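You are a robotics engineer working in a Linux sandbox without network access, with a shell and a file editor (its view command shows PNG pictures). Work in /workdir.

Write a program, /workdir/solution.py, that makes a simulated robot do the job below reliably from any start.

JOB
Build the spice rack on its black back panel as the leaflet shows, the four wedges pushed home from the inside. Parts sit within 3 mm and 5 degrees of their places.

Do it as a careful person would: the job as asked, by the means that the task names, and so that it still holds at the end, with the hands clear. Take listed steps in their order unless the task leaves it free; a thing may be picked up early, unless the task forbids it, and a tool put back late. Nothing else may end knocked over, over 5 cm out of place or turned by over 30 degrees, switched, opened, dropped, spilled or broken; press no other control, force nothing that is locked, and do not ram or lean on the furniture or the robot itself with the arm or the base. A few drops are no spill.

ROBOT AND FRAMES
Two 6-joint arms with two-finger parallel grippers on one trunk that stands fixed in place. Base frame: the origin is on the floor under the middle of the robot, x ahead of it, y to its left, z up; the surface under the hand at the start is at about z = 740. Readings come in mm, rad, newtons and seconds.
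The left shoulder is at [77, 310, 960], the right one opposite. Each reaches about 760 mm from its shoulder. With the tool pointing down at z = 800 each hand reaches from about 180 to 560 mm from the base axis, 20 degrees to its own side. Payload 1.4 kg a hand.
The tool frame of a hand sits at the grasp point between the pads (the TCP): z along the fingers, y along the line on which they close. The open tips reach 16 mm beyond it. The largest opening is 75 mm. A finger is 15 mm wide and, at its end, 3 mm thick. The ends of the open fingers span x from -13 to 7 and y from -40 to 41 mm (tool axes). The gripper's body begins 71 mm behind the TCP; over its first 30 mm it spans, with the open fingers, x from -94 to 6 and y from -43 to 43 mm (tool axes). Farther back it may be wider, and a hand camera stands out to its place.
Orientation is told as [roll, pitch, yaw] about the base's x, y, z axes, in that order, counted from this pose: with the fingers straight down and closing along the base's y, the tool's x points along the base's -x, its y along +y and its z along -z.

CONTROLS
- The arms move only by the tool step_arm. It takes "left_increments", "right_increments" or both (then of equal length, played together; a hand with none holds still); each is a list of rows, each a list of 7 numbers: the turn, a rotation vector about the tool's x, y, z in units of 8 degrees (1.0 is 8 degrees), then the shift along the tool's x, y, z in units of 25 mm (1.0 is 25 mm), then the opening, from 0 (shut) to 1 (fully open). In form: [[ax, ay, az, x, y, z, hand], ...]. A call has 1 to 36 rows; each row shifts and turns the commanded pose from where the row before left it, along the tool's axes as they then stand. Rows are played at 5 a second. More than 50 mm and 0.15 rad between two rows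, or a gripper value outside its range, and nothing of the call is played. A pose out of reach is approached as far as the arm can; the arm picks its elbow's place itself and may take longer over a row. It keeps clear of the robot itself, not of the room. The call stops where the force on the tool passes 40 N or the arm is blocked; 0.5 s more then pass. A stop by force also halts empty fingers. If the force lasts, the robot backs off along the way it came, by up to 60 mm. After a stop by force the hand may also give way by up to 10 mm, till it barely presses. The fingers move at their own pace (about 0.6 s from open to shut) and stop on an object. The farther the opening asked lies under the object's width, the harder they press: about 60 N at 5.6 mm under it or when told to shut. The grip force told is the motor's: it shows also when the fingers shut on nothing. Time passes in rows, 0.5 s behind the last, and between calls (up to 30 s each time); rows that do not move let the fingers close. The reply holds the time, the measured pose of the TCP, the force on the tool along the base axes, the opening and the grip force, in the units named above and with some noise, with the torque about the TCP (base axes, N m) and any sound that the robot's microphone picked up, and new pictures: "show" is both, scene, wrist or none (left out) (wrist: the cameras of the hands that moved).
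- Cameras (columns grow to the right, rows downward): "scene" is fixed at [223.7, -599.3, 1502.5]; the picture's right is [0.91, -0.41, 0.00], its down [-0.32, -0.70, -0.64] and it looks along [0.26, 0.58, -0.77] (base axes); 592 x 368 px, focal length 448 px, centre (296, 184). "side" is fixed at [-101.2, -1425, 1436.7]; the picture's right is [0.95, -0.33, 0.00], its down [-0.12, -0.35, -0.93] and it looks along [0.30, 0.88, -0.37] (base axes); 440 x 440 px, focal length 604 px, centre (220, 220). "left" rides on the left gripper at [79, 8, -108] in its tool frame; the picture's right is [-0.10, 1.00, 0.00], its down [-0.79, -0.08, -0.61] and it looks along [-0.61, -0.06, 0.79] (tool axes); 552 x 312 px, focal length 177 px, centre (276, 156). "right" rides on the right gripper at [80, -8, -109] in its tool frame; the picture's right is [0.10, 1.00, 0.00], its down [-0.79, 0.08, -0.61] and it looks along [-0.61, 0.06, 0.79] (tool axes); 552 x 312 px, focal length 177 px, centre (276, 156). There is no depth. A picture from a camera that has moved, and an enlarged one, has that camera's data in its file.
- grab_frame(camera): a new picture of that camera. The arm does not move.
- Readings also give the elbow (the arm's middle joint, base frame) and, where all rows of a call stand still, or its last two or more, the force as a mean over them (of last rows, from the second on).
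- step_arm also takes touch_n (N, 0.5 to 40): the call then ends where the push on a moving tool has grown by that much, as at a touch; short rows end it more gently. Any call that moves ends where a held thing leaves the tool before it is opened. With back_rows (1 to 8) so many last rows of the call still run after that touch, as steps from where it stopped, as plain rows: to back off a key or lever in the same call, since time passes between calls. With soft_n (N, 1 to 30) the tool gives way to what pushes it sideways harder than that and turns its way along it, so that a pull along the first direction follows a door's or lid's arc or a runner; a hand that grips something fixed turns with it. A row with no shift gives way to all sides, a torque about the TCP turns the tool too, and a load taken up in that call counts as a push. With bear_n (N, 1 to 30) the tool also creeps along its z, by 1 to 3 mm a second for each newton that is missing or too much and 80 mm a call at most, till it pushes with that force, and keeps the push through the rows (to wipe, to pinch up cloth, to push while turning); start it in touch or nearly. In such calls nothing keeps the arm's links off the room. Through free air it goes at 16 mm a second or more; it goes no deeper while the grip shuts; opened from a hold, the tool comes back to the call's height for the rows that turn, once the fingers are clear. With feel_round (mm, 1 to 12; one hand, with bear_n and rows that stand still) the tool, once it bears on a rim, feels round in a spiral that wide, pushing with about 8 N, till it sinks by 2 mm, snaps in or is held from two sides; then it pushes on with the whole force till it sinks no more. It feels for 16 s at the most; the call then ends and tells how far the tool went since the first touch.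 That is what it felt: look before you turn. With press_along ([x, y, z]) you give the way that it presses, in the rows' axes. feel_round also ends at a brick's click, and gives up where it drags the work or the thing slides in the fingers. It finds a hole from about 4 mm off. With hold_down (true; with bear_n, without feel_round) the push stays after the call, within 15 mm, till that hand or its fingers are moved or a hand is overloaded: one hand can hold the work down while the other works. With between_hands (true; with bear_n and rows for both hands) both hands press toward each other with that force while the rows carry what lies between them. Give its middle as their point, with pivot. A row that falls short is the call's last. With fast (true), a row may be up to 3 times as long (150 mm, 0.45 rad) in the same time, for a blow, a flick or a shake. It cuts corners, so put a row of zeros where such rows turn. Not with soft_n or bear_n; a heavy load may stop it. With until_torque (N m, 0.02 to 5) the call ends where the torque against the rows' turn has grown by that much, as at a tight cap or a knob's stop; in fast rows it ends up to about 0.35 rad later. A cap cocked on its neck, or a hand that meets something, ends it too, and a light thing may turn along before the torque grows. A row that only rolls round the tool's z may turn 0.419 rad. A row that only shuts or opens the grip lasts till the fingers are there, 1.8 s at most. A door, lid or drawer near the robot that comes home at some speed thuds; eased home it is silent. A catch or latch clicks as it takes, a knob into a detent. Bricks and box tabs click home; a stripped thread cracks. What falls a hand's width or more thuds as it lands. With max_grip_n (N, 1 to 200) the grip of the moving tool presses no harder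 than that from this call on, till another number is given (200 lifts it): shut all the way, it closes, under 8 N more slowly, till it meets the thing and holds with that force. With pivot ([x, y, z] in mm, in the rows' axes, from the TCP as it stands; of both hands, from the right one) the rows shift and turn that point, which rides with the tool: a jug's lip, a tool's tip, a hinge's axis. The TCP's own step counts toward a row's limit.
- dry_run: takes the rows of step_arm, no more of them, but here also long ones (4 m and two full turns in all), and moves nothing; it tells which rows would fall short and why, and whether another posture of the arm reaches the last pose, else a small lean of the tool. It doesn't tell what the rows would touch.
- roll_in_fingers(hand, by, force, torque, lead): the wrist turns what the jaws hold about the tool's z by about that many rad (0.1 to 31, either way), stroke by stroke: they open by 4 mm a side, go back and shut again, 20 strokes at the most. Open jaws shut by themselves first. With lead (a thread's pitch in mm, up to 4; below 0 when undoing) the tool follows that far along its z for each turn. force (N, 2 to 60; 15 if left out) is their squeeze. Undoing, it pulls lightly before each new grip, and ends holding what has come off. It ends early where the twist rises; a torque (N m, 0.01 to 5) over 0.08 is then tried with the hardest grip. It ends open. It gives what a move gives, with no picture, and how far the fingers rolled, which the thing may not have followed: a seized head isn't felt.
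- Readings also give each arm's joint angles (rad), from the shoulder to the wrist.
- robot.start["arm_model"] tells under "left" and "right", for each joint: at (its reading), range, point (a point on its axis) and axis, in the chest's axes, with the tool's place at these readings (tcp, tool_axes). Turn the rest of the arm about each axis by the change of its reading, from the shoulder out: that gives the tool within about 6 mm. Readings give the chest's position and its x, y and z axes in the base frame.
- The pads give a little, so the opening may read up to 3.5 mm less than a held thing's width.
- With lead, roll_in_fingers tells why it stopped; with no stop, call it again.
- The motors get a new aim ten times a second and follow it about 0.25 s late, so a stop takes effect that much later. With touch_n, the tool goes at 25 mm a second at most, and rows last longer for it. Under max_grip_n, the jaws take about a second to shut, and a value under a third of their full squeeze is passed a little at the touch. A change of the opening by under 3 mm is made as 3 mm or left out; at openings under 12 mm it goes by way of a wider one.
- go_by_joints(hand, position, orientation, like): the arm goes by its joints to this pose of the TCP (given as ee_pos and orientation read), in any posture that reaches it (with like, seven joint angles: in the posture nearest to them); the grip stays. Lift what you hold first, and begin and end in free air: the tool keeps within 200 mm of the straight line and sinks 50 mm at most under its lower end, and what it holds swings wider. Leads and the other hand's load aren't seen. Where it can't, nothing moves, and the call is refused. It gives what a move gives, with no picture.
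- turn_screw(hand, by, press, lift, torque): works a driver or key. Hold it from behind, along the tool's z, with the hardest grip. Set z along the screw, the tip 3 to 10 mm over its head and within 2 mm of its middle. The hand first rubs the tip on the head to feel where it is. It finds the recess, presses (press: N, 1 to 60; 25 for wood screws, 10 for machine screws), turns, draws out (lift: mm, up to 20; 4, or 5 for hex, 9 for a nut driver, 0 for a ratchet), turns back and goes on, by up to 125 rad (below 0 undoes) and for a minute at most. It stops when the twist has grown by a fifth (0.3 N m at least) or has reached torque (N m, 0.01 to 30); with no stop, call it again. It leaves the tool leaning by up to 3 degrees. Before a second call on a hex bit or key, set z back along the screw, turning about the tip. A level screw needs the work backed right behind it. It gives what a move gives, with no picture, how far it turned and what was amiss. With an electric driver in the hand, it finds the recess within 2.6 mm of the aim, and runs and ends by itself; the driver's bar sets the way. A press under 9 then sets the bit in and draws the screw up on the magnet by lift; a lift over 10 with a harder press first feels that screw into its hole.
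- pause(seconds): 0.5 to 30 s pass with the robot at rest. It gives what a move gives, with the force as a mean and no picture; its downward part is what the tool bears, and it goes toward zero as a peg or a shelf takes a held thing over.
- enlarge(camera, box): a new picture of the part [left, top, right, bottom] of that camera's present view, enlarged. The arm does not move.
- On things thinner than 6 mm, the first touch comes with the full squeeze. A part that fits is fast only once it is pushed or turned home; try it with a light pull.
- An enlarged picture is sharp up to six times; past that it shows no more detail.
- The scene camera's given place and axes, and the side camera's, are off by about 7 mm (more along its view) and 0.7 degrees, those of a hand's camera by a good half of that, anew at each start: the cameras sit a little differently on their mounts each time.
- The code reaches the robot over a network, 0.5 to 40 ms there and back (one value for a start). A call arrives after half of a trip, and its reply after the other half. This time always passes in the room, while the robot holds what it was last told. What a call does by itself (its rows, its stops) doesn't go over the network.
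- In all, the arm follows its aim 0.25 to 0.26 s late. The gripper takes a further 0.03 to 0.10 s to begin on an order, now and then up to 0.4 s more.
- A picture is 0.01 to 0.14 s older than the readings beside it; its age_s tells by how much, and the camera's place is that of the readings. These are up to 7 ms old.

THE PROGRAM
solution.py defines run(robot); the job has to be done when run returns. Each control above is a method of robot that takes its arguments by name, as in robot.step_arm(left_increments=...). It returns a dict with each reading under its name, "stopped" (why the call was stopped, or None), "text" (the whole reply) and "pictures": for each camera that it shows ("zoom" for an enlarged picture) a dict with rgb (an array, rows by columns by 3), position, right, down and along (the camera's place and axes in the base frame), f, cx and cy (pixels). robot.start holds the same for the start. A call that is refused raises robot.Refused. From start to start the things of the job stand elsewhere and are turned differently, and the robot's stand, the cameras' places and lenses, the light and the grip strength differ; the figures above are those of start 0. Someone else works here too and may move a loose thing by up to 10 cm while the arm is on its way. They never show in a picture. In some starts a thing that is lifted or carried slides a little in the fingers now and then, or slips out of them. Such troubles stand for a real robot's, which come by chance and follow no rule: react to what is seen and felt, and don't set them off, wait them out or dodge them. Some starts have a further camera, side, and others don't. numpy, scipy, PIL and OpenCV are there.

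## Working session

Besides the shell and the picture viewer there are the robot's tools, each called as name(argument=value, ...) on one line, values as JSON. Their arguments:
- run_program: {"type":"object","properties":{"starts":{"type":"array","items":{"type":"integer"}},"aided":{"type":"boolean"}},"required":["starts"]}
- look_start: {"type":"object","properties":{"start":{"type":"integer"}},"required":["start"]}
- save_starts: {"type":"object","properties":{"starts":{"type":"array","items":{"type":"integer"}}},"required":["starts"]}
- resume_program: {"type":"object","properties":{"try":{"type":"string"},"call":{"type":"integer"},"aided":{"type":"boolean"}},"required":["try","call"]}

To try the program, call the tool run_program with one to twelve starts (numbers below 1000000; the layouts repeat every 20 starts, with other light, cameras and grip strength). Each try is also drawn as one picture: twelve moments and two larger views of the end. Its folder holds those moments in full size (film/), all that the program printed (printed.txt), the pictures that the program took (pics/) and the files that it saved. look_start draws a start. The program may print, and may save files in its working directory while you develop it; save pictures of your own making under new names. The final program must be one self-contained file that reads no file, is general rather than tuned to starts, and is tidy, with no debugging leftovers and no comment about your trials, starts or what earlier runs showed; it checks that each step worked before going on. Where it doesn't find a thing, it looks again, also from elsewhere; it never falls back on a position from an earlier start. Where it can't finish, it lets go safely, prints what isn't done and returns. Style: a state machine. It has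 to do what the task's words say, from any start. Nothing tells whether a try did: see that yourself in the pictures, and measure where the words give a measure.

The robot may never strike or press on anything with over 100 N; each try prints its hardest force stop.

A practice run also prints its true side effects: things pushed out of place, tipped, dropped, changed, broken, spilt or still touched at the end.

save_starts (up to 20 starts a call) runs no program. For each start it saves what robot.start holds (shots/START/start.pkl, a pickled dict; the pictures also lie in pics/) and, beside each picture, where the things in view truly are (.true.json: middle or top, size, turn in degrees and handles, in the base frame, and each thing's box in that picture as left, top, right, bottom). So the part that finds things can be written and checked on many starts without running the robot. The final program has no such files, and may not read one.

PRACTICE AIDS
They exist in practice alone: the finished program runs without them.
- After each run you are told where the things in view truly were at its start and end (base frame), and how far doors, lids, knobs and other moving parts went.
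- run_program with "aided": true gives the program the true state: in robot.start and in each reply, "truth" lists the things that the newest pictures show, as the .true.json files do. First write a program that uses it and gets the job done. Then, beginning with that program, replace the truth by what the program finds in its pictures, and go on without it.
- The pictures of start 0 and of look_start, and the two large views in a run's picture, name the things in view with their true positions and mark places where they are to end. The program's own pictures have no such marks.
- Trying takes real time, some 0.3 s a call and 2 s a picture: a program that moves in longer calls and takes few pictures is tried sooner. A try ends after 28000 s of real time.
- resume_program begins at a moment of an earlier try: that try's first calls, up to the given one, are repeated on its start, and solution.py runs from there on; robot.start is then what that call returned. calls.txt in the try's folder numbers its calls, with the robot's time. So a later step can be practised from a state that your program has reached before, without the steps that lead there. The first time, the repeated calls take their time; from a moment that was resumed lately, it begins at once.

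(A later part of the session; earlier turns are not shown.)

run_program(starts=[124,125,126,127,128,129,130,131,132,133])

```text
start 124: the program ran to its end; ended at 1256 s after 1192 calls; force stops 0; side effects: none; picture: runs/039_start124/film.png
truly, at the start (base frame, mm): spice rack back middle [526.0, -17.0, 746.0], turned -86.0 degrees; birch side panel middle [500.0, 210.0, 795.0], turned 0.0 degrees; white shelf strip middle [500.0, -215.0, 776.0], turned 0.0 degrees; oak guard rail middle [312.0, 116.0, 744.0], turned -102.0 degrees; walnut wedge middle [659.0, 339.0, 751.0], turned 7.0 degrees; walnut wedge middle [530.0, 345.0, 751.0], turned -93.0 degrees; birch side panel middle [500.0, 155.0, 795.0], turned 0.0 degrees; white shelf strip middle [500.0, -270.0, 776.0], turned 0.0 degrees; oak guard rail middle [341.0, -267.0, 744.0], turned 91.0 degrees; walnut wedge middle [391.0, 4.0, 751.0], turned -93.0 degrees; walnut wedge middle [639.0, -181.0, 751.0], turned 172.0 degrees; black divider middle [500.0, 265.0, 776.0], turned 0.0 degrees; green rocker switch middle [360.0, 510.0, 760.0], turned -90.0 degrees; blue plug middle [297.0, -521.0, 747.0], turned 0.0 degrees; blue plug middle [343.0, -521.0, 747.0], turned 0.0 degrees; clear fuse cover middle [335.0, 630.0, 752.0], turned -90.0 degrees
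truly, at the end (base frame, mm): spice rack back middle [425.0, -23.0, 746.0], turned -87.0 degrees; birch side panel middle [421.0, 77.0, 790.0], turned 3.0 degrees; white shelf strip middle [440.0, -23.0, 782.0], turned 93.0 degrees; oak guard rail middle [483.0, -20.0, 816.0], turned -87.0 degrees; walnut wedge middle [171.0, 55.0, 50.0], turned -97.0 degrees; walnut wedge middle [478.0, 80.0, 832.0], turned 93.0 degrees; birch side panel middle [430.0, -123.0, 790.0], turned 3.0 degrees; white shelf strip middle [350.0, -27.0, 782.0], turned 93.0 degrees; oak guard rail middle [393.0, -25.0, 816.0], turned 93.0 degrees; walnut wedge middle [388.0, 75.0, 832.0], turned 93.0 degrees; walnut wedge middle [398.0, -125.0, 832.0], turned -87.0 degrees; black divider middle [395.0, -25.0, 782.0], turned 3.0 degrees; green rocker switch middle [360.0, 510.0, 760.0], turned -90.0 degrees; blue plug middle [297.0, -521.0, 747.0], turned 0.0 degrees; blue plug middle [343.0, -521.0, 747.0], turned 0.0 degrees; green plug middle [382.0, -521.0, 747.0], turned 0.0 degrees
back_offs 2 again 0 | Setback: forced slip | Setback: no wedge is in sight and in reach | Setback: no wedge is in sight and in reach | Setback: no wedge is in sight and in reach | Setback: no wedge is in sight and in reach | Setback: no wedge is in sight and in reach | Setback: no wedge is in sight and in reach | Not done: 1 x wedge | END c1192 10 mounted; real 33 min cpu 377 s

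start 125: the program ran to its end; ended at 1122 s after 1069 calls; force stops 2, the hardest at 46 N; side effects: none; picture: runs/039_start125/film.png
truly, at the start (base frame, mm): spice rack back middle [491.0, -22.0, 746.0], turned 96.0 degrees; birch side panel middle [500.0, 210.0, 795.0], turned 0.0 degrees; white shelf strip middle [500.0, -215.0, 776.0], turned 0.0 degrees; oak guard rail middle [297.0, 85.0, 744.0], turned 79.0 degrees; walnut wedge middle [708.0, 268.0, 751.0], turned 7.0 degrees; walnut wedge middle [681.0, 360.0, 751.0], turned 63.0 degrees; birch side panel middle [500.0, 155.0, 795.0], turned 0.0 degrees; white shelf strip middle [500.0, -270.0, 776.0], turned 0.0 degrees; oak guard rail middle [300.0, -285.0, 744.0], turned -104.0 degrees; walnut wedge middle [635.0, -60.0, 751.0], turned 114.0 degrees; walnut wedge middle [512.0, -328.0, 751.0], turned -145.0 degrees; black divider middle [500.0, 265.0, 776.0], turned 0.0 degrees; green rocker switch middle [360.0, 510.0, 760.0], turned -90.0 degrees; clear fuse cover middle [335.0, 630.0, 752.0], turned -90.0 degrees; white rocker switch middle [440.0, 510.0, 760.0], turned -90.0 degrees; yellow rocker switch middle [520.0, 510.0, 760.0], turned -90.0 degrees
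truly, at the end (base frame, mm): spice rack back middle [414.0, -51.0, 746.0], turned 87.0 degrees; birch side panel middle [409.0, -150.0, 790.0], turned 177.0 degrees; white shelf strip middle [399.0, -49.0, 782.0], turned 87.0 degrees; oak guard rail middle [356.0, -47.0, 816.0], turned 87.0 degrees; walnut wedge middle [362.0, 53.0, 832.0], turned 87.0 degrees; walnut wedge middle [441.0, -152.0, 832.0], turned -93.0 degrees; birch side panel middle [420.0, 50.0, 790.0], turned 177.0 degrees; white shelf strip middle [489.0, -54.0, 782.0], turned 87.0 degrees; oak guard rail middle [446.0, -52.0, 817.0], turned -93.0 degrees; walnut wedge middle [452.0, 49.0, 832.0], turned 87.0 degrees; walnut wedge middle [351.0, -146.0, 832.0], turned -94.0 degrees; black divider middle [444.0, -52.0, 782.0], turned -3.0 degrees; green rocker switch middle [360.0, 510.0, 760.0], turned -90.0 degrees; blue plug middle [297.0, -521.0, 747.0], turned 0.0 degrees; blue plug middle [342.0, -521.0, 747.0], turned 0.0 degrees; green plug middle [382.0, -521.0, 747.0], turned 0.0 degrees
back_offs 0 again 0 | Setback: the left arm was stopped: stopped in row 3 (left hand): the force on the tool pas | Setback: the left arm was stopped: stopped in row 3 (left hand): the force on the tool pas | Setback: forced slip | END c1069 11 mounted; real 31 min cpu 317 s

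start 126: the program ran to its end; ended at 1095 s after 1073 calls; force stops 0; side effects: none; picture: runs/039_start126/film.png
truly, at the start (base frame, mm): spice rack back middle [454.0, -25.0, 746.0], turned -99.0 degrees; birch side panel middle [450.0, 210.0, 795.0], turned 0.0 degrees; white shelf strip middle [450.0, -215.0, 776.0], turned 0.0 degrees; oak guard rail middle [277.0, 123.0, 744.0], turned -84.0 degrees; walnut wedge middle [567.0, 324.0, 751.0], turned 72.0 degrees; walnut wedge middle [477.0, 328.0, 751.0], turned -9.0 degrees; birch side panel middle [450.0, 155.0, 795.0], turned 0.0 degrees; white shelf strip middle [450.0, -270.0, 776.0], turned 0.0 degrees; oak guard rail middle [276.0, -249.0, 744.0], turned 87.0 degrees; walnut wedge middle [293.0, -71.0, 751.0], turned 73.0 degrees; walnut wedge middle [564.0, -381.0, 751.0], turned 108.0 degrees; black divider middle [450.0, 265.0, 776.0], turned 0.0 degrees; green rocker switch middle [310.0, 510.0, 760.0], turned -90.0 degrees; white rocker switch middle [390.0, 510.0, 760.0], turned -90.0 degrees; clear fuse cover middle [285.0, 630.0, 752.0], turned -90.0 degrees; yellow rocker switch middle [470.0, 510.0, 760.0], turned -90.0 degrees
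truly, at the end (base frame, mm): spice rack back middle [429.0, -46.0, 746.0], turned -89.0 degrees; birch side panel middle [428.0, 54.0, 790.0], turned 1.0 degrees; white shelf strip middle [444.0, -46.0, 782.0], turned 90.0 degrees; oak guard rail middle [397.0, -46.0, 816.0], turned -89.0 degrees; walnut wedge middle [486.0, 55.0, 832.0], turned 91.0 degrees; walnut wedge middle [398.0, -147.0, 832.0], turned -90.0 degrees; birch side panel middle [430.0, -146.0, 790.0], turned 1.0 degrees; white shelf strip middle [354.0, -47.0, 782.0], turned 91.0 degrees; oak guard rail middle [487.0, -45.0, 816.0], turned 90.0 degrees; walnut wedge middle [396.0, 53.0, 832.0], turned 90.0 degrees; walnut wedge middle [488.0, -146.0, 832.0], turned -90.0 degrees; black divider middle [399.0, -46.0, 782.0], turned 0.0 degrees; green rocker switch middle [310.0, 510.0, 760.0], turned -90.0 degrees; white rocker switch middle [390.0, 510.0, 760.0], turned -90.0 degrees; blue plug middle [292.0, -521.0, 747.0], turned 0.0 degrees; green plug middle [332.0, -521.0, 747.0], turned 0.0 degrees
back_offs 0 again 1 | Setback: a rail lies otherwise than was thought | Setback: forced slip | END c1073 11 mounted; real 30 min cpu 341 s

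start 127: the program ran to its end; ended at 971 s after 965 calls; force stops 0; side effects: none; picture: runs/039_start127/film.png
truly, at the start (base frame, mm): spice rack back middle [528.0, -33.0, 746.0], turned -101.0 degrees; birch side panel middle [500.0, 210.0, 795.0], turned 0.0 degrees; white shelf strip middle [500.0, -215.0, 776.0], turned 0.0 degrees; oak guard rail middle [610.0, 311.0, 744.0], turned 177.0 degrees; walnut wedge middle [367.0, 252.0, 751.0], turned -81.0 degrees; walnut wedge middle [539.0, 368.0, 751.0], turned -155.0 degrees; birch side panel middle [500.0, 155.0, 795.0], turned 0.0 degrees; white shelf strip middle [500.0, -270.0, 776.0], turned 0.0 degrees; oak guard rail middle [324.0, -38.0, 744.0], turned 67.0 degrees; walnut wedge middle [475.0, -367.0, 751.0], turned 4.0 degrees; walnut wedge middle [511.0, -424.0, 751.0], turned -64.0 degrees; black divider middle [500.0, 265.0, 776.0], turned 0.0 degrees; green rocker switch middle [360.0, 510.0, 760.0], turned -90.0 degrees; white rocker switch middle [440.0, 510.0, 760.0], turned -90.0 degrees; yellow rocker switch middle [520.0, 510.0, 760.0], turned -90.0 degrees; blue plug middle [297.0, -521.0, 747.0], turned 0.0 degrees
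truly, at the end (base frame, mm): spice rack back middle [414.0, -45.0, 746.0], turned -94.0 degrees; birch side panel middle [420.0, 55.0, 790.0], turned -4.0 degrees; white shelf strip middle [429.0, -46.0, 782.0], turned 86.0 degrees; oak guard rail middle [472.0, -48.0, 816.0], turned 86.0 degrees; walnut wedge middle [389.0, 57.0, 832.0], turned 86.0 degrees; walnut wedge middle [478.0, 52.0, 832.0], turned 86.0 degrees; birch side panel middle [407.0, -145.0, 790.0], turned -4.0 degrees; white shelf strip middle [339.0, -40.0, 782.0], turned 86.0 degrees; oak guard rail middle [382.0, -43.0, 816.0], turned 86.0 degrees; walnut wedge middle [375.0, -143.0, 832.0], turned -94.0 degrees; walnut wedge middle [465.0, -149.0, 832.0], turned -94.0 degrees; black divider middle [384.0, -43.0, 782.0], turned -4.0 degrees; green rocker switch middle [360.0, 510.0, 760.0], turned -90.0 degrees; blue plug middle [297.0, -521.0, 747.0], turned 0.0 degrees; blue plug middle [342.0, -521.0, 747.0], turned 0.0 degrees; green plug middle [382.0, -521.0, 747.0], turned 0.0 degrees
back_offs 0 again 1 | Setback: forced slip | END c965 11 mounted; real 28 min cpu 267 s

start 128: the program ran to its end; ended at 1110 s after 1060 calls; force stops 0; side effects: none; picture: runs/039_start128/film.png
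truly, at the start (base frame, mm): spice rack back middle [519.0, -20.0, 746.0], turned -87.0 degrees; birch side panel middle [500.0, 210.0, 795.0], turned 0.0 degrees; white shelf strip middle [500.0, -215.0, 776.0], turned 0.0 degrees; oak guard rail middle [362.0, 146.0, 744.0], turned -88.0 degrees; walnut wedge middle [297.0, 280.0, 751.0], turned -127.0 degrees; walnut wedge middle [657.0, 348.0, 751.0], turned 94.0 degrees; birch side panel middle [500.0, 155.0, 795.0], turned 0.0 degrees; white shelf strip middle [500.0, -270.0, 776.0], turned 0.0 degrees; oak guard rail middle [299.0, -182.0, 744.0], turned -88.0 degrees; walnut wedge middle [502.0, -362.0, 751.0], turned -11.0 degrees; walnut wedge middle [482.0, -427.0, 751.0], turned 142.0 degrees; black divider middle [500.0, 265.0, 776.0], turned 0.0 degrees; green rocker switch middle [360.0, 510.0, 760.0], turned -90.0 degrees
truly, at the end (base frame, mm): spice rack back middle [412.0, -26.0, 746.0], turned -91.0 degrees; birch side panel middle [414.0, 74.0, 790.0], turned -1.0 degrees; white shelf strip middle [427.0, -26.0, 782.0], turned 89.0 degrees; oak guard rail middle [470.0, -27.0, 816.0], turned -91.0 degrees; walnut wedge middle [382.0, 75.0, 832.0], turned 89.0 degrees; walnut wedge middle [472.0, 73.0, 832.0], turned 89.0 degrees; birch side panel middle [410.0, -126.0, 790.0], turned -1.0 degrees; white shelf strip middle [337.0, -24.0, 782.0], turned 89.0 degrees; oak guard rail middle [380.0, -25.0, 816.0], turned -91.0 degrees; walnut wedge middle [467.0, -128.0, 832.0], turned -91.0 degrees; walnut wedge middle [377.0, -126.0, 832.0], turned -91.0 degrees; black divider middle [382.0, -25.0, 782.0], turned -1.0 degrees; green rocker switch middle [360.0, 510.0, 760.0], turned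 -90.0 degrees; blue plug middle [297.0, -521.0, 747.0], turned 0.0 degrees; blue plug middle [342.0, -521.0, 747.0], turned 0.0 degrees; green plug middle [382.0, -521.0, 747.0], turned 0.0 degrees
back_offs 0 again 0 | Setback: forced slip | Setback: a wedge is not where it was | END c1060 11 mounted; real 31 min cpu 351 s

start 129: the program ran to its end; ended at 1280 s after 1275 calls; force stops 0; side effects: none; picture: runs/039_start129/film.png
truly, at the start (base frame, mm): spice rack back middle [524.0, -26.0, 746.0], turned -91.0 degrees; birch side panel middle [500.0, 210.0, 795.0], turned 0.0 degrees; white shelf strip middle [500.0, -215.0, 776.0], turned 0.0 degrees; oak guard rail middle [331.0, 78.0, 744.0], turned -82.0 degrees; walnut wedge middle [408.0, 336.0, 751.0], turned -141.0 degrees; walnut wedge middle [675.0, 216.0, 751.0], turned -42.0 degrees; birch side panel middle [500.0, 155.0, 795.0], turned 0.0 degrees; white shelf strip middle [500.0, -270.0, 776.0], turned 0.0 degrees; oak guard rail middle [334.0, -193.0, 744.0], turned -85.0 degrees; walnut wedge middle [616.0, -366.0, 751.0], turned 86.0 degrees; walnut wedge middle [440.0, -343.0, 751.0], turned 156.0 degrees; black divider middle [500.0, 265.0, 776.0], turned 0.0 degrees; blue plug middle [297.0, -521.0, 747.0], turned 0.0 degrees; blue plug middle [342.0, -521.0, 747.0], turned 0.0 degrees; green plug middle [382.0, -521.0, 747.0], turned 0.0 degrees; green plug middle [427.0, -521.0, 747.0], turned 0.0 degrees
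truly, at the end (base frame, mm): spice rack back middle [412.0, -36.0, 746.0], turned -90.0 degrees; birch side panel middle [413.0, 64.0, 790.0], turned -1.0 degrees; white shelf strip middle [427.0, -37.0, 782.0], turned 89.0 degrees; oak guard rail middle [470.0, -36.0, 816.0], turned -91.0 degrees; walnut wedge middle [381.0, 65.0, 832.0], turned 89.0 degrees; walnut wedge middle [500.0, 15.0, 763.0], turned -62.0 degrees; birch side panel middle [411.0, -136.0, 790.0], turned -1.0 degrees; white shelf strip middle [337.0, -36.0, 782.0], turned 89.0 degrees; oak guard rail middle [380.0, -36.0, 816.0], turned -91.0 degrees; walnut wedge middle [469.0, -137.0, 832.0], turned -91.0 degrees; walnut wedge middle [379.0, -136.0, 832.0], turned -91.0 degrees; black divider middle [382.0, -36.0, 782.0], turned -1.0 degrees; green rocker switch middle [360.0, 510.0, 760.0], turned -90.0 degrees; blue plug middle [297.0, -521.0, 747.0], turned 0.0 degrees; blue plug middle [342.0, -521.0, 747.0], turned 0.0 degrees; green plug middle [382.0, -521.0, 747.0], turned 0.0 degrees
back_offs 4 again 0 | Setback: forced slip | Setback: no wedge is in sight and in reach | Setback: a wedge is not where it was | Setback: no wedge is in sight and in reach | Setback: no wedge is in sight and in reach | Setback: no wedge is in sight and in reach | Setback: no wedge is in sight and in reach | Not done: 1 x wedge | END c1275 10 mounted; real 34 min cpu 392 s

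start 130: the program ran to its end; ended at 1030 s after 994 calls; force stops 0; side effects: none; picture: runs/039_start130/film.png
truly, at the start (base frame, mm): spice rack back middle [382.0, -19.0, 746.0], turned -89.0 degrees; birch side panel middle [400.0, 210.0, 795.0], turned 0.0 degrees; white shelf strip middle [400.0, -215.0, 776.0], turned 0.0 degrees; oak guard rail middle [226.0, 82.0, 744.0], turned -95.0 degrees; walnut wedge middle [501.0, 310.0, 751.0], turned -164.0 degrees; walnut wedge middle [210.0, 279.0, 751.0], turned 101.0 degrees; birch side panel middle [400.0, 155.0, 795.0], turned 0.0 degrees; white shelf strip middle [400.0, -270.0, 776.0], turned 0.0 degrees; oak guard rail middle [218.0, -194.0, 744.0], turned -96.0 degrees; walnut wedge middle [317.0, -353.0, 751.0], turned 88.0 degrees; walnut wedge middle [519.0, -359.0, 751.0], turned -128.0 degrees; black divider middle [400.0, 265.0, 776.0], turned 0.0 degrees; leaflet middle [643.0, 41.0, 873.0], turned -92.0 degrees; green plug middle [327.0, -521.0, 747.0], turned 0.0 degrees; green plug middle [282.0, -521.0, 747.0], turned 0.0 degrees
truly, at the end (base frame, mm): spice rack back middle [383.0, -12.0, 746.0], turned -86.0 degrees; birch side panel middle [377.0, 88.0, 790.0], turned 4.0 degrees; white shelf strip middle [308.0, -16.0, 782.0], turned 94.0 degrees; oak guard rail middle [441.0, -8.0, 816.0], turned -86.0 degrees; walnut wedge middle [345.0, 86.0, 832.0], turned 94.0 degrees; walnut wedge middle [434.0, 93.0, 832.0], turned 93.0 degrees; birch side panel middle [389.0, -111.0, 790.0], turned 4.0 degrees; white shelf strip middle [398.0, -10.0, 782.0], turned 94.0 degrees; oak guard rail middle [351.0, -14.0, 816.0], turned -86.0 degrees; walnut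 wedge middle [357.0, -113.0, 832.0], turned -87.0 degrees; walnut wedge middle [447.0, -108.0, 832.0], turned -86.0 degrees; black divider middle [353.0, -13.0, 782.0], turned 4.0 degrees; green rocker switch middle [260.0, 510.0, 760.0], turned -90.0 degrees; white rocker switch middle [340.0, 510.0, 760.0], turned -90.0 degrees; green plug middle [282.0, -521.0, 747.0], turned 0.0 degrees; green plug middle [327.0, -521.0, 747.0], turned 0.0 degrees
back_offs 0 again 0 | Setback: the right arm was stopped: stopped in row 4 (right hand): the held thing left the | Setback: forced slip | END c994 11 mounted; real 29 min cpu 299 s

start 131: the program ran to its end; ended at 1087 s after 1062 calls; force stops 0; side effects: none; picture: runs/039_start131/film.png
truly, at the start (base frame, mm): spice rack back middle [539.0, -89.0, 746.0], turned -88.0 degrees; birch side panel middle [500.0, 160.0, 795.0], turned 0.0 degrees; white shelf strip middle [500.0, -265.0, 776.0], turned 0.0 degrees; oak guard rail middle [317.0, 42.0, 744.0], turned 101.0 degrees; walnut wedge middle [337.0, 268.0, 751.0], turned 64.0 degrees; walnut wedge middle [443.0, 277.0, 751.0], turned 47.0 degrees; birch side panel middle [500.0, 105.0, 795.0], turned 0.0 degrees; white shelf strip middle [500.0, -320.0, 776.0], turned 0.0 degrees; oak guard rail middle [306.0, -230.0, 744.0], turned -95.0 degrees; walnut wedge middle [461.0, -393.0, 751.0], turned 119.0 degrees; walnut wedge middle [581.0, -406.0, 751.0], turned 99.0 degrees; black divider middle [500.0, 215.0, 776.0], turned 0.0 degrees; green rocker switch middle [360.0, 460.0, 760.0], turned -90.0 degrees; white rocker switch middle [440.0, 460.0, 760.0], turned -90.0 degrees; clear fuse cover middle [335.0, 580.0,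 752.0], turned -90.0 degrees; yellow rocker switch middle [520.0, 460.0, 760.0], turned -90.0 degrees
truly, at the end (base frame, mm): spice rack back middle [388.0, -92.0, 746.0], turned -94.0 degrees; birch side panel middle [396.0, 8.0, 790.0], turned -4.0 degrees; white shelf strip middle [403.0, -93.0, 782.0], turned 86.0 degrees; oak guard rail middle [446.0, -97.0, 816.0], turned 86.0 degrees; walnut wedge middle [438.0, -197.0, 832.0], turned -94.0 degrees; walnut wedge middle [364.0, 10.0, 832.0], turned 85.0 degrees; birch side panel middle [381.0, -192.0, 790.0], turned -4.0 degrees; white shelf strip middle [314.0, -86.0, 782.0], turned 86.0 degrees; oak guard rail middle [357.0, -90.0, 816.0], turned -94.0 degrees; walnut wedge middle [349.0, -189.0, 832.0], turned -95.0 degrees; walnut wedge middle [454.0, 4.0, 832.0], turned 86.0 degrees; black divider middle [359.0, -90.0, 782.0], turned -4.0 degrees; green rocker switch middle [360.0, 460.0, 760.0], turned -90.0 degrees; white rocker switch middle [440.0, 460.0, 760.0], turned -90.0 degrees; blue plug middle [297.0, -571.0, 747.0], turned 0.0 degrees; blue plug middle [342.0, -571.0, 747.0], turned 0.0 degrees
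back_offs 1 again 0 | Setback: forced slip | END c1062 11 mounted; real 30 min cpu 285 s

start 132: the program ran to its end; ended at 1228 s after 1157 calls; force stops 0; side effects: none; picture: runs/039_start132/film.png
truly, at the start (base frame, mm): spice rack back middle [505.0, -33.0, 746.0], turned -80.0 degrees; birch side panel middle [500.0, 210.0, 795.0], turned 0.0 degrees; white shelf strip middle [500.0, -215.0, 776.0], turned 0.0 degrees; oak guard rail middle [329.0, 101.0, 744.0], turned -93.0 degrees; walnut wedge middle [471.0, 355.0, 751.0], turned -161.0 degrees; walnut wedge middle [597.0, 260.0, 751.0], turned -40.0 degrees; birch side panel middle [500.0, 155.0, 795.0], turned 0.0 degrees; white shelf strip middle [500.0, -270.0, 776.0], turned 0.0 degrees; oak guard rail middle [319.0, -214.0, 744.0], turned -79.0 degrees; walnut wedge middle [396.0, -394.0, 751.0], turned -58.0 degrees; walnut wedge middle [518.0, -390.0, 751.0], turned 108.0 degrees; black divider middle [500.0, 265.0, 776.0], turned 0.0 degrees; green rocker switch middle [360.0, 510.0, 760.0], turned -90.0 degrees; white rocker switch middle [440.0, 510.0, 760.0], turned -90.0 degrees; clear fuse cover middle [335.0, 630.0, 752.0], turned -90.0 degrees; yellow rocker switch middle [520.0, 510.0, 760.0], turned -90.0 degrees
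truly, at the end (base frame, mm): spice rack back middle [415.0, -32.0, 746.0], turned -90.0 degrees; birch side panel middle [415.0, 69.0, 790.0], turned 0.0 degrees; white shelf strip middle [430.0, -31.0, 782.0], turned 90.0 degrees; oak guard rail middle [382.0, -31.0, 816.0], turned -90.0 degrees; walnut wedge middle [383.0, 68.0, 832.0], turned 90.0 degrees; walnut wedge middle [472.0, -132.0, 832.0], turned -90.0 degrees; birch side panel middle [414.0, -131.0, 790.0], turned 0.0 degrees; white shelf strip middle [340.0, -31.0, 782.0], turned 90.0 degrees; oak guard rail middle [472.0, -32.0, 816.0], turned -90.0 degrees; walnut wedge middle [382.0, -131.0, 832.0], turned -90.0 degrees; walnut wedge middle [473.0, 69.0, 832.0], turned 90.0 degrees; black divider middle [384.0, -31.0, 782.0], turned 0.0 degrees; green rocker switch middle [360.0, 510.0, 760.0], turned -90.0 degrees; blue plug middle [297.0, -521.0, 747.0], turned 0.0 degrees; blue plug middle [342.0, -521.0, 747.0], turned 0.0 degrees; green plug middle [382.0, -521.0, 747.0], turned 0.0 degrees
back_offs 0 again 0 | Setback: forced slip | Setback: a wedge cannot be made out in the fingers | END c1157 11 mounted; real 33 min cpu 373 s

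start 133: the program ran to its end; ended at 966 s after 972 calls; force stops 0; side effects: none; picture: runs/039_start133/film.png
truly, at the start (base frame, mm): spice rack back middle [542.0, -24.0, 746.0], turned -93.0 degrees; birch side panel middle [500.0, 210.0, 795.0], turned 0.0 degrees; white shelf strip middle [500.0, -215.0, 776.0], turned 0.0 degrees; oak guard rail middle [335.0, 208.0, 744.0], turned -99.0 degrees; walnut wedge middle [505.0, 336.0, 751.0], turned 36.0 degrees; walnut wedge middle [671.0, 273.0, 751.0], turned -49.0 degrees; birch side panel middle [500.0, 155.0, 795.0], turned 0.0 degrees; white shelf strip middle [500.0, -270.0, 776.0], turned 0.0 degrees; oak guard rail middle [332.0, -284.0, 744.0], turned 85.0 degrees; walnut wedge middle [437.0, -329.0, 751.0], turned -19.0 degrees; walnut wedge middle [382.0, -117.0, 751.0], turned 147.0 degrees; black divider middle [500.0, 265.0, 776.0], turned 0.0 degrees; green rocker switch middle [360.0, 510.0, 760.0], turned -90.0 degrees; clear fuse cover middle [335.0, 630.0, 752.0], turned -90.0 degrees; white rocker switch middle [440.0, 510.0, 760.0], turned -90.0 degrees; yellow rocker switch middle [520.0, 510.0, 760.0], turned -90.0 degrees
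truly, at the end (base frame, mm): spice rack back middle [419.0, -34.0, 746.0], turned -91.0 degrees; birch side panel middle [420.0, 66.0, 790.0], turned -1.0 degrees; white shelf strip middle [344.0, -32.0, 782.0], turned 89.0 degrees; oak guard rail middle [387.0, -33.0, 816.0], turned -91.0 degrees; walnut wedge middle [389.0, 67.0, 832.0], turned 89.0 degrees; walnut wedge middle [478.0, 66.0, 832.0], turned 89.0 degrees; birch side panel middle [418.0, -134.0, 790.0], turned -1.0 degrees; white shelf strip middle [434.0, -34.0, 782.0], turned 89.0 degrees; oak guard rail middle [477.0, -35.0, 816.0], turned 89.0 degrees; walnut wedge middle [476.0, -135.0, 832.0], turned -91.0 degrees; walnut wedge middle [386.0, -134.0, 832.0], turned -91.0 degrees; black divider middle [389.0, -33.0, 782.0], turned -1.0 degrees; green rocker switch middle [360.0, 510.0, 760.0], turned -90.0 degrees; blue plug middle [297.0, -521.0, 747.0], turned 0.0 degrees; blue plug middle [342.0, -521.0, 747.0], turned 0.0 degrees; green plug middle [382.0, -521.0, 747.0], turned 0.0 degrees
back_offs 0 again 0 | Setback: forced slip | END c972 11 mounted; real 26 min cpu 254 s
```

```bash
cd /workdir; grep -n "" runs/039_start125/log.txt | cut -c1-420 | grep -n -B6 -A8 "Setback: the left" | cut -c1-420 | head -70
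```

```text
12-12: pick_up c145 L21(0.80) L22(0.99) L23(0.81 side 3.8/0.3) line_up c163 L24(0.97) eyes 2 mirror 1
13-13: insert0 c172 home*6 L26(0.96)[0.9 -2.2 13.0|0.9 -1.5 13.2] Fz1 push[0.4 -2.2 9.5|0.4 -1.4 9.5][-0.3 2.5 8.3|-0.3 2.4 7.9][-0.2 0.8 4.9|-0.2 1.2 4.1] L27(0.83)[0.4 -0.9 5.1|0.4 -0.4 4.4] Fz0 ->1
14-14: insert1 c199 push[1.2 -2.3 -0.7|1.2 -1.3 -0.2] L28(0.90)[0.2 -0.0 0.2|0.2 0.1 -0.2] Fz7 ->2
15-15: release c206 L29(0.87) off 0.3
16-16:choose 5s left side u-20 turn0 tilt8 cost 4.8 from (501 155|0) to (336 200|60)
17-17: pick_up c215 L30(0.95) L31(0.91) L32(1.00) put_down c230 L33(0.66 rival+61 side 5.1/8.0) TEXT c234 stopped in row 3 (left hand): the force on the tool passed its limit at 46 N (the readings are from after the stop); the commanded pose is now the measured one
18:18:Setback: the left arm was stopped: stopped in row 3 (left hand): the force on the tool passed its limit at 46 N (the readings are from after the stop); the commanded pose is now the measured one
19-19:
20-20: recover c234
21-21: set_aside c234 put_down c234 L34(0.63 f 2.7/0.3) TEXT c238 stopped in row 3 (left hand): the force on the tool passed its limit at 40 N (the readings are from after the stop); the commanded pose is now the measured one
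22:22:Setback: the left arm was stopped: stopped in row 3 (left hand): the force on the tool passed its limit at 40 N (the readings are from after the stop); the commanded pose is now the measured one
23-23:
24-24: recover c238
25-25: set_aside c238 put_down c238 L35(0.80 rival+64 side 23.8/5.7 f 6.4/0.9) td(7.6 30N) L36(0.67)
26-26: recover c247
27-27: survey c247 60s back(414 -36 745|89) rail(441 338 745|-180) rail(435 -418 745|15) shelf(503 -271 776|0) shelf(503 -216 776|0) side(366 184 789|-59) divider(502 265 776|0) wedge(515 -329 751|-145) wedge(638 -61 751|115) wedge(710 268 751|6) wedge(683 361 751|64)
28-28:choose 9s right side u20 turn180 tilt32 cost 5.3 from (366 184|-59) SLOT (100 0|90)
29-29: pick_up c278 L37(0.87) L38(0.90 side 8.2/0.1) L39(0.99) line_up c296 L40(0.99) eyes 2 mirror 1
30-30: insert0 c306 home*4 L41(0.98)[0.4 -2.2 15.1|0.4 -2.1 14.4] Fz2 push[-0.7 -2.2 9.4|-0.7 -2.0 8.9][-0.4 -0.8 8.6|-0.4 -0.8 8.5][-0.2 1.0 4.1|-0.2 0.9 4.3] L42(0.95)[0.0 -0.4 4.1|0.0 -0.5 4.1] Fz-0 ->1
```

```bash
cd /workdir; for s in 124 129; do echo == $s; grep -A14 "DROP" runs/039_start$s/log.txt | cut -c1-330; done; for s in 125 126 127 128 130 131 132 133; do grep DROP runs/039_start$s/log.txt; done
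```

```text
== 124
DROP row 16 of 22 at [305.  28. 903.]
 TEXT c906 heard: thud
Setback: forced slip

 recover c907
 survey c909 109s back(426 -23 746|-87) wedge(639 -181 751|171)
choose 7s right wedge u-15 turn180 tilt38 slew16 cost 8.2 from (639 -181|171) to (360 -280|-120)
 pick_up c942 L132(1.00) L133(1.00) L134(0.80 wedge 1.5/1.4) put_down c958 L135(1.00) td(1.2 3N) td(3.6 19N) L136(1.00)
choose 5s right wedge u-18 turn180 tilt8 cost 1.4 from (362 -279|-121) SLOT (101 -32|0)
 pick_up c972 L137(0.99) L138(0.97) L139(0.96) line_up c985 L140(0.98) eyes 1 mirror 1 feel_bed c988 td(-0.6 -1N) td(3.1 4N) td(5.3 10N) L141(0.91) trim -0.4
 insert0 c994 home*6 L144(1.00)[-32.5 -2.6 1.5] Fz-0 push[-27.3 -2.4 1.2][-26.8 1.1 2.5][-24.7 0.9 1.5][-13.7 -0.9 1.3] L145(0.90 -rail)[-14.9 -0.8 1.5] Fz0 ->1
 insert1 c1012 push[4.3 -0.6 1.1] L146(1.00 -rail)[1.3 -0.8 1.9] Fz4 ->2
 release c1015 L147(1.00) off 0.8Setback: no wedge is in sight and in reach

 recover c1020
== 129
DROP row 8 of 21 at [479.   8. 869.]
 TEXT c1002 heard: thud
Setback: forced slip

 recover c1003
 survey c1005 72s back(413 -35 746|-91) wedge(616 -365 751|85)
choose 5s right wedge u-15 turn180 tilt32 slew32 cost 8.4 from (616 -365|85) to (440 -360|120)
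 pick_up c1036 L143(0.99) L144(1.00) L145(1.00) put_down c1054 L146(1.00) td(2.8 2N) td(3.1 10N) td(5.1 16N) L147(1.00)
choose 2s right wedge u-18 turn180 tilt8 cost 1.6 from (441 -361|120) SLOT (101 58|0)
 pick_up c1067 L148(0.99) L149(0.99) L150(0.99) line_up c1080 L151(1.00) eyes 1 mirror 1 feel_bed c1084 td(-2.8 1N) td(3.7 3N) L152(0.98) trim 0.4
 insert0 c1089 home*4 L154(1.00)[-33.4 -2.1 1.5] Fz0 push[-28.0 -1.9 1.6][-27.4 2.5 3.3][-23.2 1.2 0.7][-13.1 -0.1 1.3] L155(1.00)[-12.9 -0.6 1.2] Fz-0 ->1
 insert1 c1103 push[4.1 -0.6 0.9] L156(1.00)[1.1 -0.2 1.6] Fz-0 ->2
 release c1106 L157(1.00) off 0.5Setback: no wedge is in sight and in reach

 recover c1111
DROP row 14 of 18 at [425. 224. 813.]
DROP row 1 of 16 at [384. 308. 797.]
DROP row 1 of 17 at [ 461. -357.  785.]
DROP row 6 of 11 at [ 368. -155.  884.]
DROP row 9 of 20 at [426. 158. 860.]
DROP row 6 of 11 at [375.  74. 864.]
DROP row 3 of 18 at [540. 229. 846.]
DROP row 11 of 13 at [ 365. -316.  786.]
```

```bash
cd /workdir; for s in 126 128 130 132; do echo == $s; grep -B3 -A9 "Setback: [at]" runs/039_start$s/log.txt | cut -c1-360; done
```

```text
== 126

 survey c4 165s ba 0.6/0.4 si 0.9/0.0 sh 0.4/0.1 ra 0.5/-0.2 we 1.0/-0.5 we 1.0/0.8 si 0.7/0.0 sh 0.8/0.1 ra 0.3/-0.3 we 0.4/1.1 we 0.8/-1.4 di 1.2/0.0
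choose 24s right rail u-30 turn0 tilt8 cost 5.4 from (277 123|96) to (376 -436|15)
 pick_up c39 L1(0.95) L2(0.55 rival+117 rail 31.1/4.4)Setback: a rail lies otherwise than was thought

 recover c47
 survey c49 106s back(454 -25 746|-99) rail(276 -249 744|87) shelf(450 -270 776|0) shelf(450 -215 776|0) side(450 210 795|0) side(450 155 795|0) divider(450 264 777|0) wedge(293 -71 751|73) wedge(476 327 751|-9) wedge(567 324 751|71) wedge(564 -381 751|109) rail(300 177 745|-89)
choose 13s left wedge u-18 turn180 tilt8 cost 4.3 from (293 -71|73) to (364 340|180)
 pick_up c85 L3(0.95) L4(0.97) L5(1.00 wedge 2.3/2.1) put_down c102 L6(1.00) td(-1.1 2N) td(3.5 12N) L7(0.98)
choose 19s left rail u-30 turn0 tilt8 cost 5.7 from (300 177|-89) to (284 188|-105)
 pick_up c116 L8(0.99) L9(0.98) L10(0.92) put_down c132 L11(0.97) td(1.2 2N) td(2.7 26N) td(4.1 28N) L12(0.97)
choose 6s right back u118 turn90 tilt10 cost 1.9 from (454 -24|-99) to (412 -32|-90)
 draw_back_near c145 L13(0.97) L14(0.93) L15(0.98 back 2.6/1.0) L16(0.96 back 2.7/1.1) L17(0.95)
== 128
 recover c727
 survey c729 102s back(413 -26 746|-91) wedge(485 -427 751|142) wedge(656 348 751|95) wedge(368 -174 751|-90)
choose 14s right wedge u-4 turn0 tilt0 cost 6.6 from (368 -174|-90) to (332 -444|-120)
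 pick_up c761 L111(-1.00)Setback: a wedge is not where it was

 recover c765
 survey c767 94s back(413 -26 745|-91) wedge(484 -427 751|142) wedge(656 348 751|95) wedge(368 -177 756|-91)
choose 62s right wedge u-18 turn0 tilt0 cost 5.1 from (368 -177|-91) to (360 -440|-60)
 pick_up c803 L112(0.95 wedge 3.8/1.7) L113(1.00) L114(-1.00) put_down c816 L115(-1.00) td(0.3 3N) td(1.2 3N) td(3.3 10N) L116(0.99)
choose 43s right wedge u-18 turn180 tilt44 cost 7.7 from (484 -428|142) to (440 -360|120)
 pick_up c828 L117(0.89) L118(0.73) L119(0.66) put_down c840 L120(0.88) td(1.1 3N) td(1.5 2N) td(3.8 8N) L121(0.97)
choose 6s right wedge u-18 turn180 tilt12 cost 1.6 from (442 -361|119) SLOT (101 -32|0)
 pick_up c853 L122(0.99) L123(1.00) L124(1.00) line_up c869 L125(1.00) eyes 1 mirror -1 feel_bed c873 td(-0.9 -1N) td(2.9 8N) td(4.8 10N) L126(0.96) trim 0.0
== 130
 pick_up c518 L68(0.91) L69(0.98) L70(0.99) put_down c534 L71(1.00 rival+84 rail 11.3/7.8) td(0.5 -0N) td(3.3 31N) L72(0.99)
choose 3s right rail u-30 turn0 tilt8 cost 1.5 from (260 -347|-75) SLOT (0 58|180)
 pick_up c548 L73(0.75) L74(0.84) L75(0.74) TEXT c561 stopped in row 4 (right hand): the held thing left the tool; the commanded pose is now the measured one
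Setback: the right arm was stopped: stopped in row 4 (right hand): the held thing left the tool; the commanded pose is now the measured one

 recover c561
 survey c563 94s back(383 -18 746|-89) wedge(503 310 751|-165) wedge(317 -352 751|88) wedge(519 -359 751|-128) wedge(211 280 751|101) rail(258 -346 744|105)
choose 4s right rail u30 turn180 tilt8 cost 1.6 from (258 -346|105) SLOT (0 58|0)
 pick_up c598 L76(0.86) L77(0.73) L78(0.69) line_up c612 L79(0.93) eyes 2 mirror 1
 insert0 c621 home*4 L81(0.96)[1.9 -1.3 27.9|4.5 -1.6 61.3] Fz0 push[2.4 0.5 23.8|5.0 -0.1 57.2][-3.1 -0.2 21.7|-0.1 -1.4 57.3][-3.0 0.1 19.0|-1.9 -1.2 40.4] L82(0.97)[-0.2 -0.3 21.0|0.5 0.2 38.3] Fz-1 ->1
 insert1 c646 home*1 L83(0.98)[-0.1 -0.2 20.0|0.1 -1.6 29.5] Fz-1 push[4.0 0.4 23.3|4.0 -0.3 21.4][-2.8 0.8 19.7|-2.8 -0.8 23.2][-0.3 0.9 20.1|-0.3 0.3 22.2][-0.1 0.9 21.8|-0.1 0.1 20.3] L84(0.97)[-0.0 -0.2 20.9|-0.0 -0.4 21.1] Fz0 ->2
 insert2 c663 push[1.0 0.1 -0.5|1.0 -0.1 -0.9] L85(0.98)[0.2 -0.3 0.3|0.2 -0.5 0.1] Fz8 ->3
 release c670 L86(0.99) off 0.5
== 132
choose 2s left wedge u-18 turn180 tilt12 cost 2.3 from (361 201|-150) SLOT (-101 58|180)
 pick_up c998 L148(0.95) L149(0.92) L150(0.91) line_up c1011 L151(1.00 -back) eyes 1 mirror 1 feel_bed c1015 td(-2.2 -1N) td(3.5 4N) L152(0.84) trim 0.2
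 insert0 c1020 home*4 L155(1.00)[-32.9 -1.3 1.0] Fz1 push[-27.0 -2.5 1.5][-25.3 0.4 1.6][-23.0 0.1 2.2][-17.1 -0.6 2.1] L156(0.90)[-17.7 -0.1 2.6] Fz-1 ->1
 insert1 c1036 push[1.5 -0.7 0.8] L157(0.00 -wedge)Setback: a wedge cannot be made out in the fingers

 recover c1039
 set_aside c1039 L158(1.00 back 4.2/1.0) L159(0.85) put_down c1045 L160(1.00) td(0.5 2N) td(4.1 15N) L161(0.98)
 recover c1056
 survey c1056 32s back(416 -31 746|-90) wedge(361 161 751|-150)
choose 1s left wedge u-18 turn180 tilt12 cost 4.3 from (361 161|-150) SLOT (-101 58|180)
 pick_up c1091 L162(0.96) L163(0.95) L164(0.95 wedge 2.0/1.7) line_up c1108 L165(1.00) eyes 1 mirror 1 feel_bed c1113 td(-0.4 -2N) td(2.9 3N) td(5.0 8N) L166(0.85) trim 0.0
 insert0 c1119 home*4 L168(1.00)[-33.0 -2.3 0.9] Fz-2 push[-27.0 -2.7 1.4][-26.6 1.7 0.8][-23.4 0.9 2.5][-13.0 0.2 1.8] L169(1.00)[-14.8 -0.2 1.2] Fz-2 ->1
 insert1 c1133 push[3.6 -0.4 0.4] L170(1.00)[1.0 0.2 1.1] Fz0 ->2
```

```bash
cd /workdir; cat relook.py; cat show.py; ls runs/039_start125/L/*.pkl; grep -A40 "no wedge is in sight" runs/039_start129/log.txt | cut -c1-300 | head -40
```

```text
from devrun import *
import io
def load_look(f):
    buf,pics=pickle.load(open(f,'rb'));W,shots,targets,slips,cl=restore(io.BytesIO(buf))
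    pics=list(pics);M.Hand.enlarged=lambda h,box:pics.pop(0)
    return W,shots,targets,[lambda c=c:c for c in cl],slips
from dev import *
d=glob.glob(f'/workdir/runs/{sys.argv[1]}*')[0];ims=[];raw='-r' in sys.argv;k=2 if '-2' in sys.argv else 1
for n in [a for a in sys.argv[2:] if a[0]!='-']:
    im=np.array(Image.open(f'{d}/L/{n}.jpg'));t=[im[y:y+312,x:x+552][::-1,::-1].copy() for y in range(0,im.shape[0],312) for x in range(0,im.shape[1],552)]
    t=[cv2.resize(x,None,fx=k,fy=k,interpolation=cv2.INTER_CUBIC) for x in t if x.any()];cv2.putText(t[0],n,(3,14),0,.5,(255,255,0),1);ims+=t
grid(ims,3 if k==1 else 2)
runs/039_start125/L/105.pkl
runs/039_start125/L/106.pkl
runs/039_start125/L/111.pkl
runs/039_start125/L/128.pkl
runs/039_start125/L/132.pkl
runs/039_start125/L/138.pkl
runs/039_start125/L/139.pkl
runs/039_start125/L/140.pkl
runs/039_start125/L/156.pkl
runs/039_start125/L/19.pkl
runs/039_start125/L/23.pkl
runs/039_start125/L/33.pkl
runs/039_start125/L/34.pkl
runs/039_start125/L/35.pkl
runs/039_start125/L/36.pkl
runs/039_start125/L/38.pkl
runs/039_start125/L/4.pkl
runs/039_start125/L/72.pkl
runs/039_start125/L/73.pkl
runs/039_start125/L/8.pkl
runs/039_start125/L/9.pkl
runs/039_start125/L/90.pkl
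 release c1106 L157(1.00) off 0.5Setback: no wedge is in sight and in reach

 recover c1111
 survey c1111 63s back(413 -35 746|-91) wedge(550 -452 751|-179)
choose 4s right wedge u0 turn-90 tilt-20 cost 18.9 from (550 -452|-179) to (360 200|-90)
 pick_up c1142 L158(0.00 -wedge)Setback: a wedge is not where it was

 recover c1145
 survey c1147 40s back(413 -35 746|-91)Setback: no wedge is in sight and in reach

 recover c1176
 survey c1176 49s back(413 -35 746|-91)Setback: no wedge is in sight and in reach

 recover c1210
 survey c1210 43s back(413 -36 746|-91)Setback: no wedge is in sight and in reach

 recover c1242
 survey c1242 41s back(413 -35 746|-91)Setback: no wedge is in sight and in reach

 finish c1274Not done: 1 x wedge
END c1275 10 mounted; real 34 min cpu 392 s
```

```bash
cd /workdir; python3 show.py 039_start125 32 33 34 35 36; cp v/g.png v/a.png 2>/dev/null; ls -t v | head -3; sed -n 1,60p dev.py
```

```text
z.png
found114.pkl
a.txt
import numpy as np,cv2,pickle,json,glob,os,sys,time
from PIL import Image
def draw(M,view,things,targets=None,scale=1,gamma=.8,spacing=3,label=None):
    im=(255*(view.rgb/255.)**gamma).astype('u1')
    if True:
        im=im.copy();im[cv2.morphologyEx(view.hidden,cv2.MORPH_GRADIENT,np.ones((2,2),'u1'))>0]=(0,160,0)
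    im=cv2.resize(im,None,fx=scale,fy=scale,interpolation=cv2.INTER_CUBIC)
    for t in (targets or things):
        pts,px,n,m,e=M.edge_points(view,t,things,spacing*2)
        for p in (px+.5)*scale-.5:
            cv2.circle(im,(int(p[0]*16),int(p[1]*16)),12 if scale>1 else 8,(255,0,0),-1,cv2.LINE_AA,4)
    if label: cv2.putText(im,label,(3,12),0,.42,(255,255,0),1,cv2.LINE_AA)
    return im
def grid(ims,cols,out='/workdir/v/z.png'):
    h=max(i.shape[0] for i in ims);w=max(i.shape[1] for i in ims)
    W=np.zeros((h*((len(ims)+cols-1)//cols),w*cols,3),'u1')
    for j,i in enumerate(ims): W[(j//cols)*h:(j//cols)*h+i.shape[0],(j%cols)*w:(j%cols)*w+i.shape[1]]=i
    Image.fromarray(W).save(out,quality=90)
def load(parts):
    import types
    M=types.ModuleType('M');sys.modules['M']=M
    for p in parts:
        f=glob.glob(f'/workdir/{__import__("os").environ.get("SRC","src")}/{p}_*.py')[0]
        exec(compile(open(f).read(),f,'exec'),M.__dict__)
    return M
def camT(p):
    from scipy.spatial.transform import Rotation
    T=np.eye(4);T[:3,:3]=Rotation.from_matrix(np.c_[p['right'],p['down'],p['along']]).as_matrix();T[:3,3]=p['position'];return T
def truth_nodes(M,truth):
    B={'spice rack back':M.BACK,'birch side panel':M.SIDE,'white shelf strip':M.SHELF,'oak guard rail':M.RAIL,'walnut wedge':M.WEDGE,'black divider':M.DIVIDER}
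    out=[]
    for t in truth:
        if t['name'] in B:
            c=np.array(t['centre'],float)
            if t['name']=='oak guard rail' and c[2]<750:c[2]=744.5
            n=M.Node(M.shift(*c)@M.rot('z',t['yaw']),None,B[t['name']]);n.name=t['name'];out.append(n)
    return out
def start_truth(s):
    th={}
    for f in sorted(glob.glob(f'/workdir/shots/{s%20}/pics/*.true.json')):
        for t in json.load(open(f))['things']: th[(t['name'],tuple(t['centre']))]=t
    return list(th.values())
np.set_printoptions(precision=2,suppress=True,linewidth=200)
```

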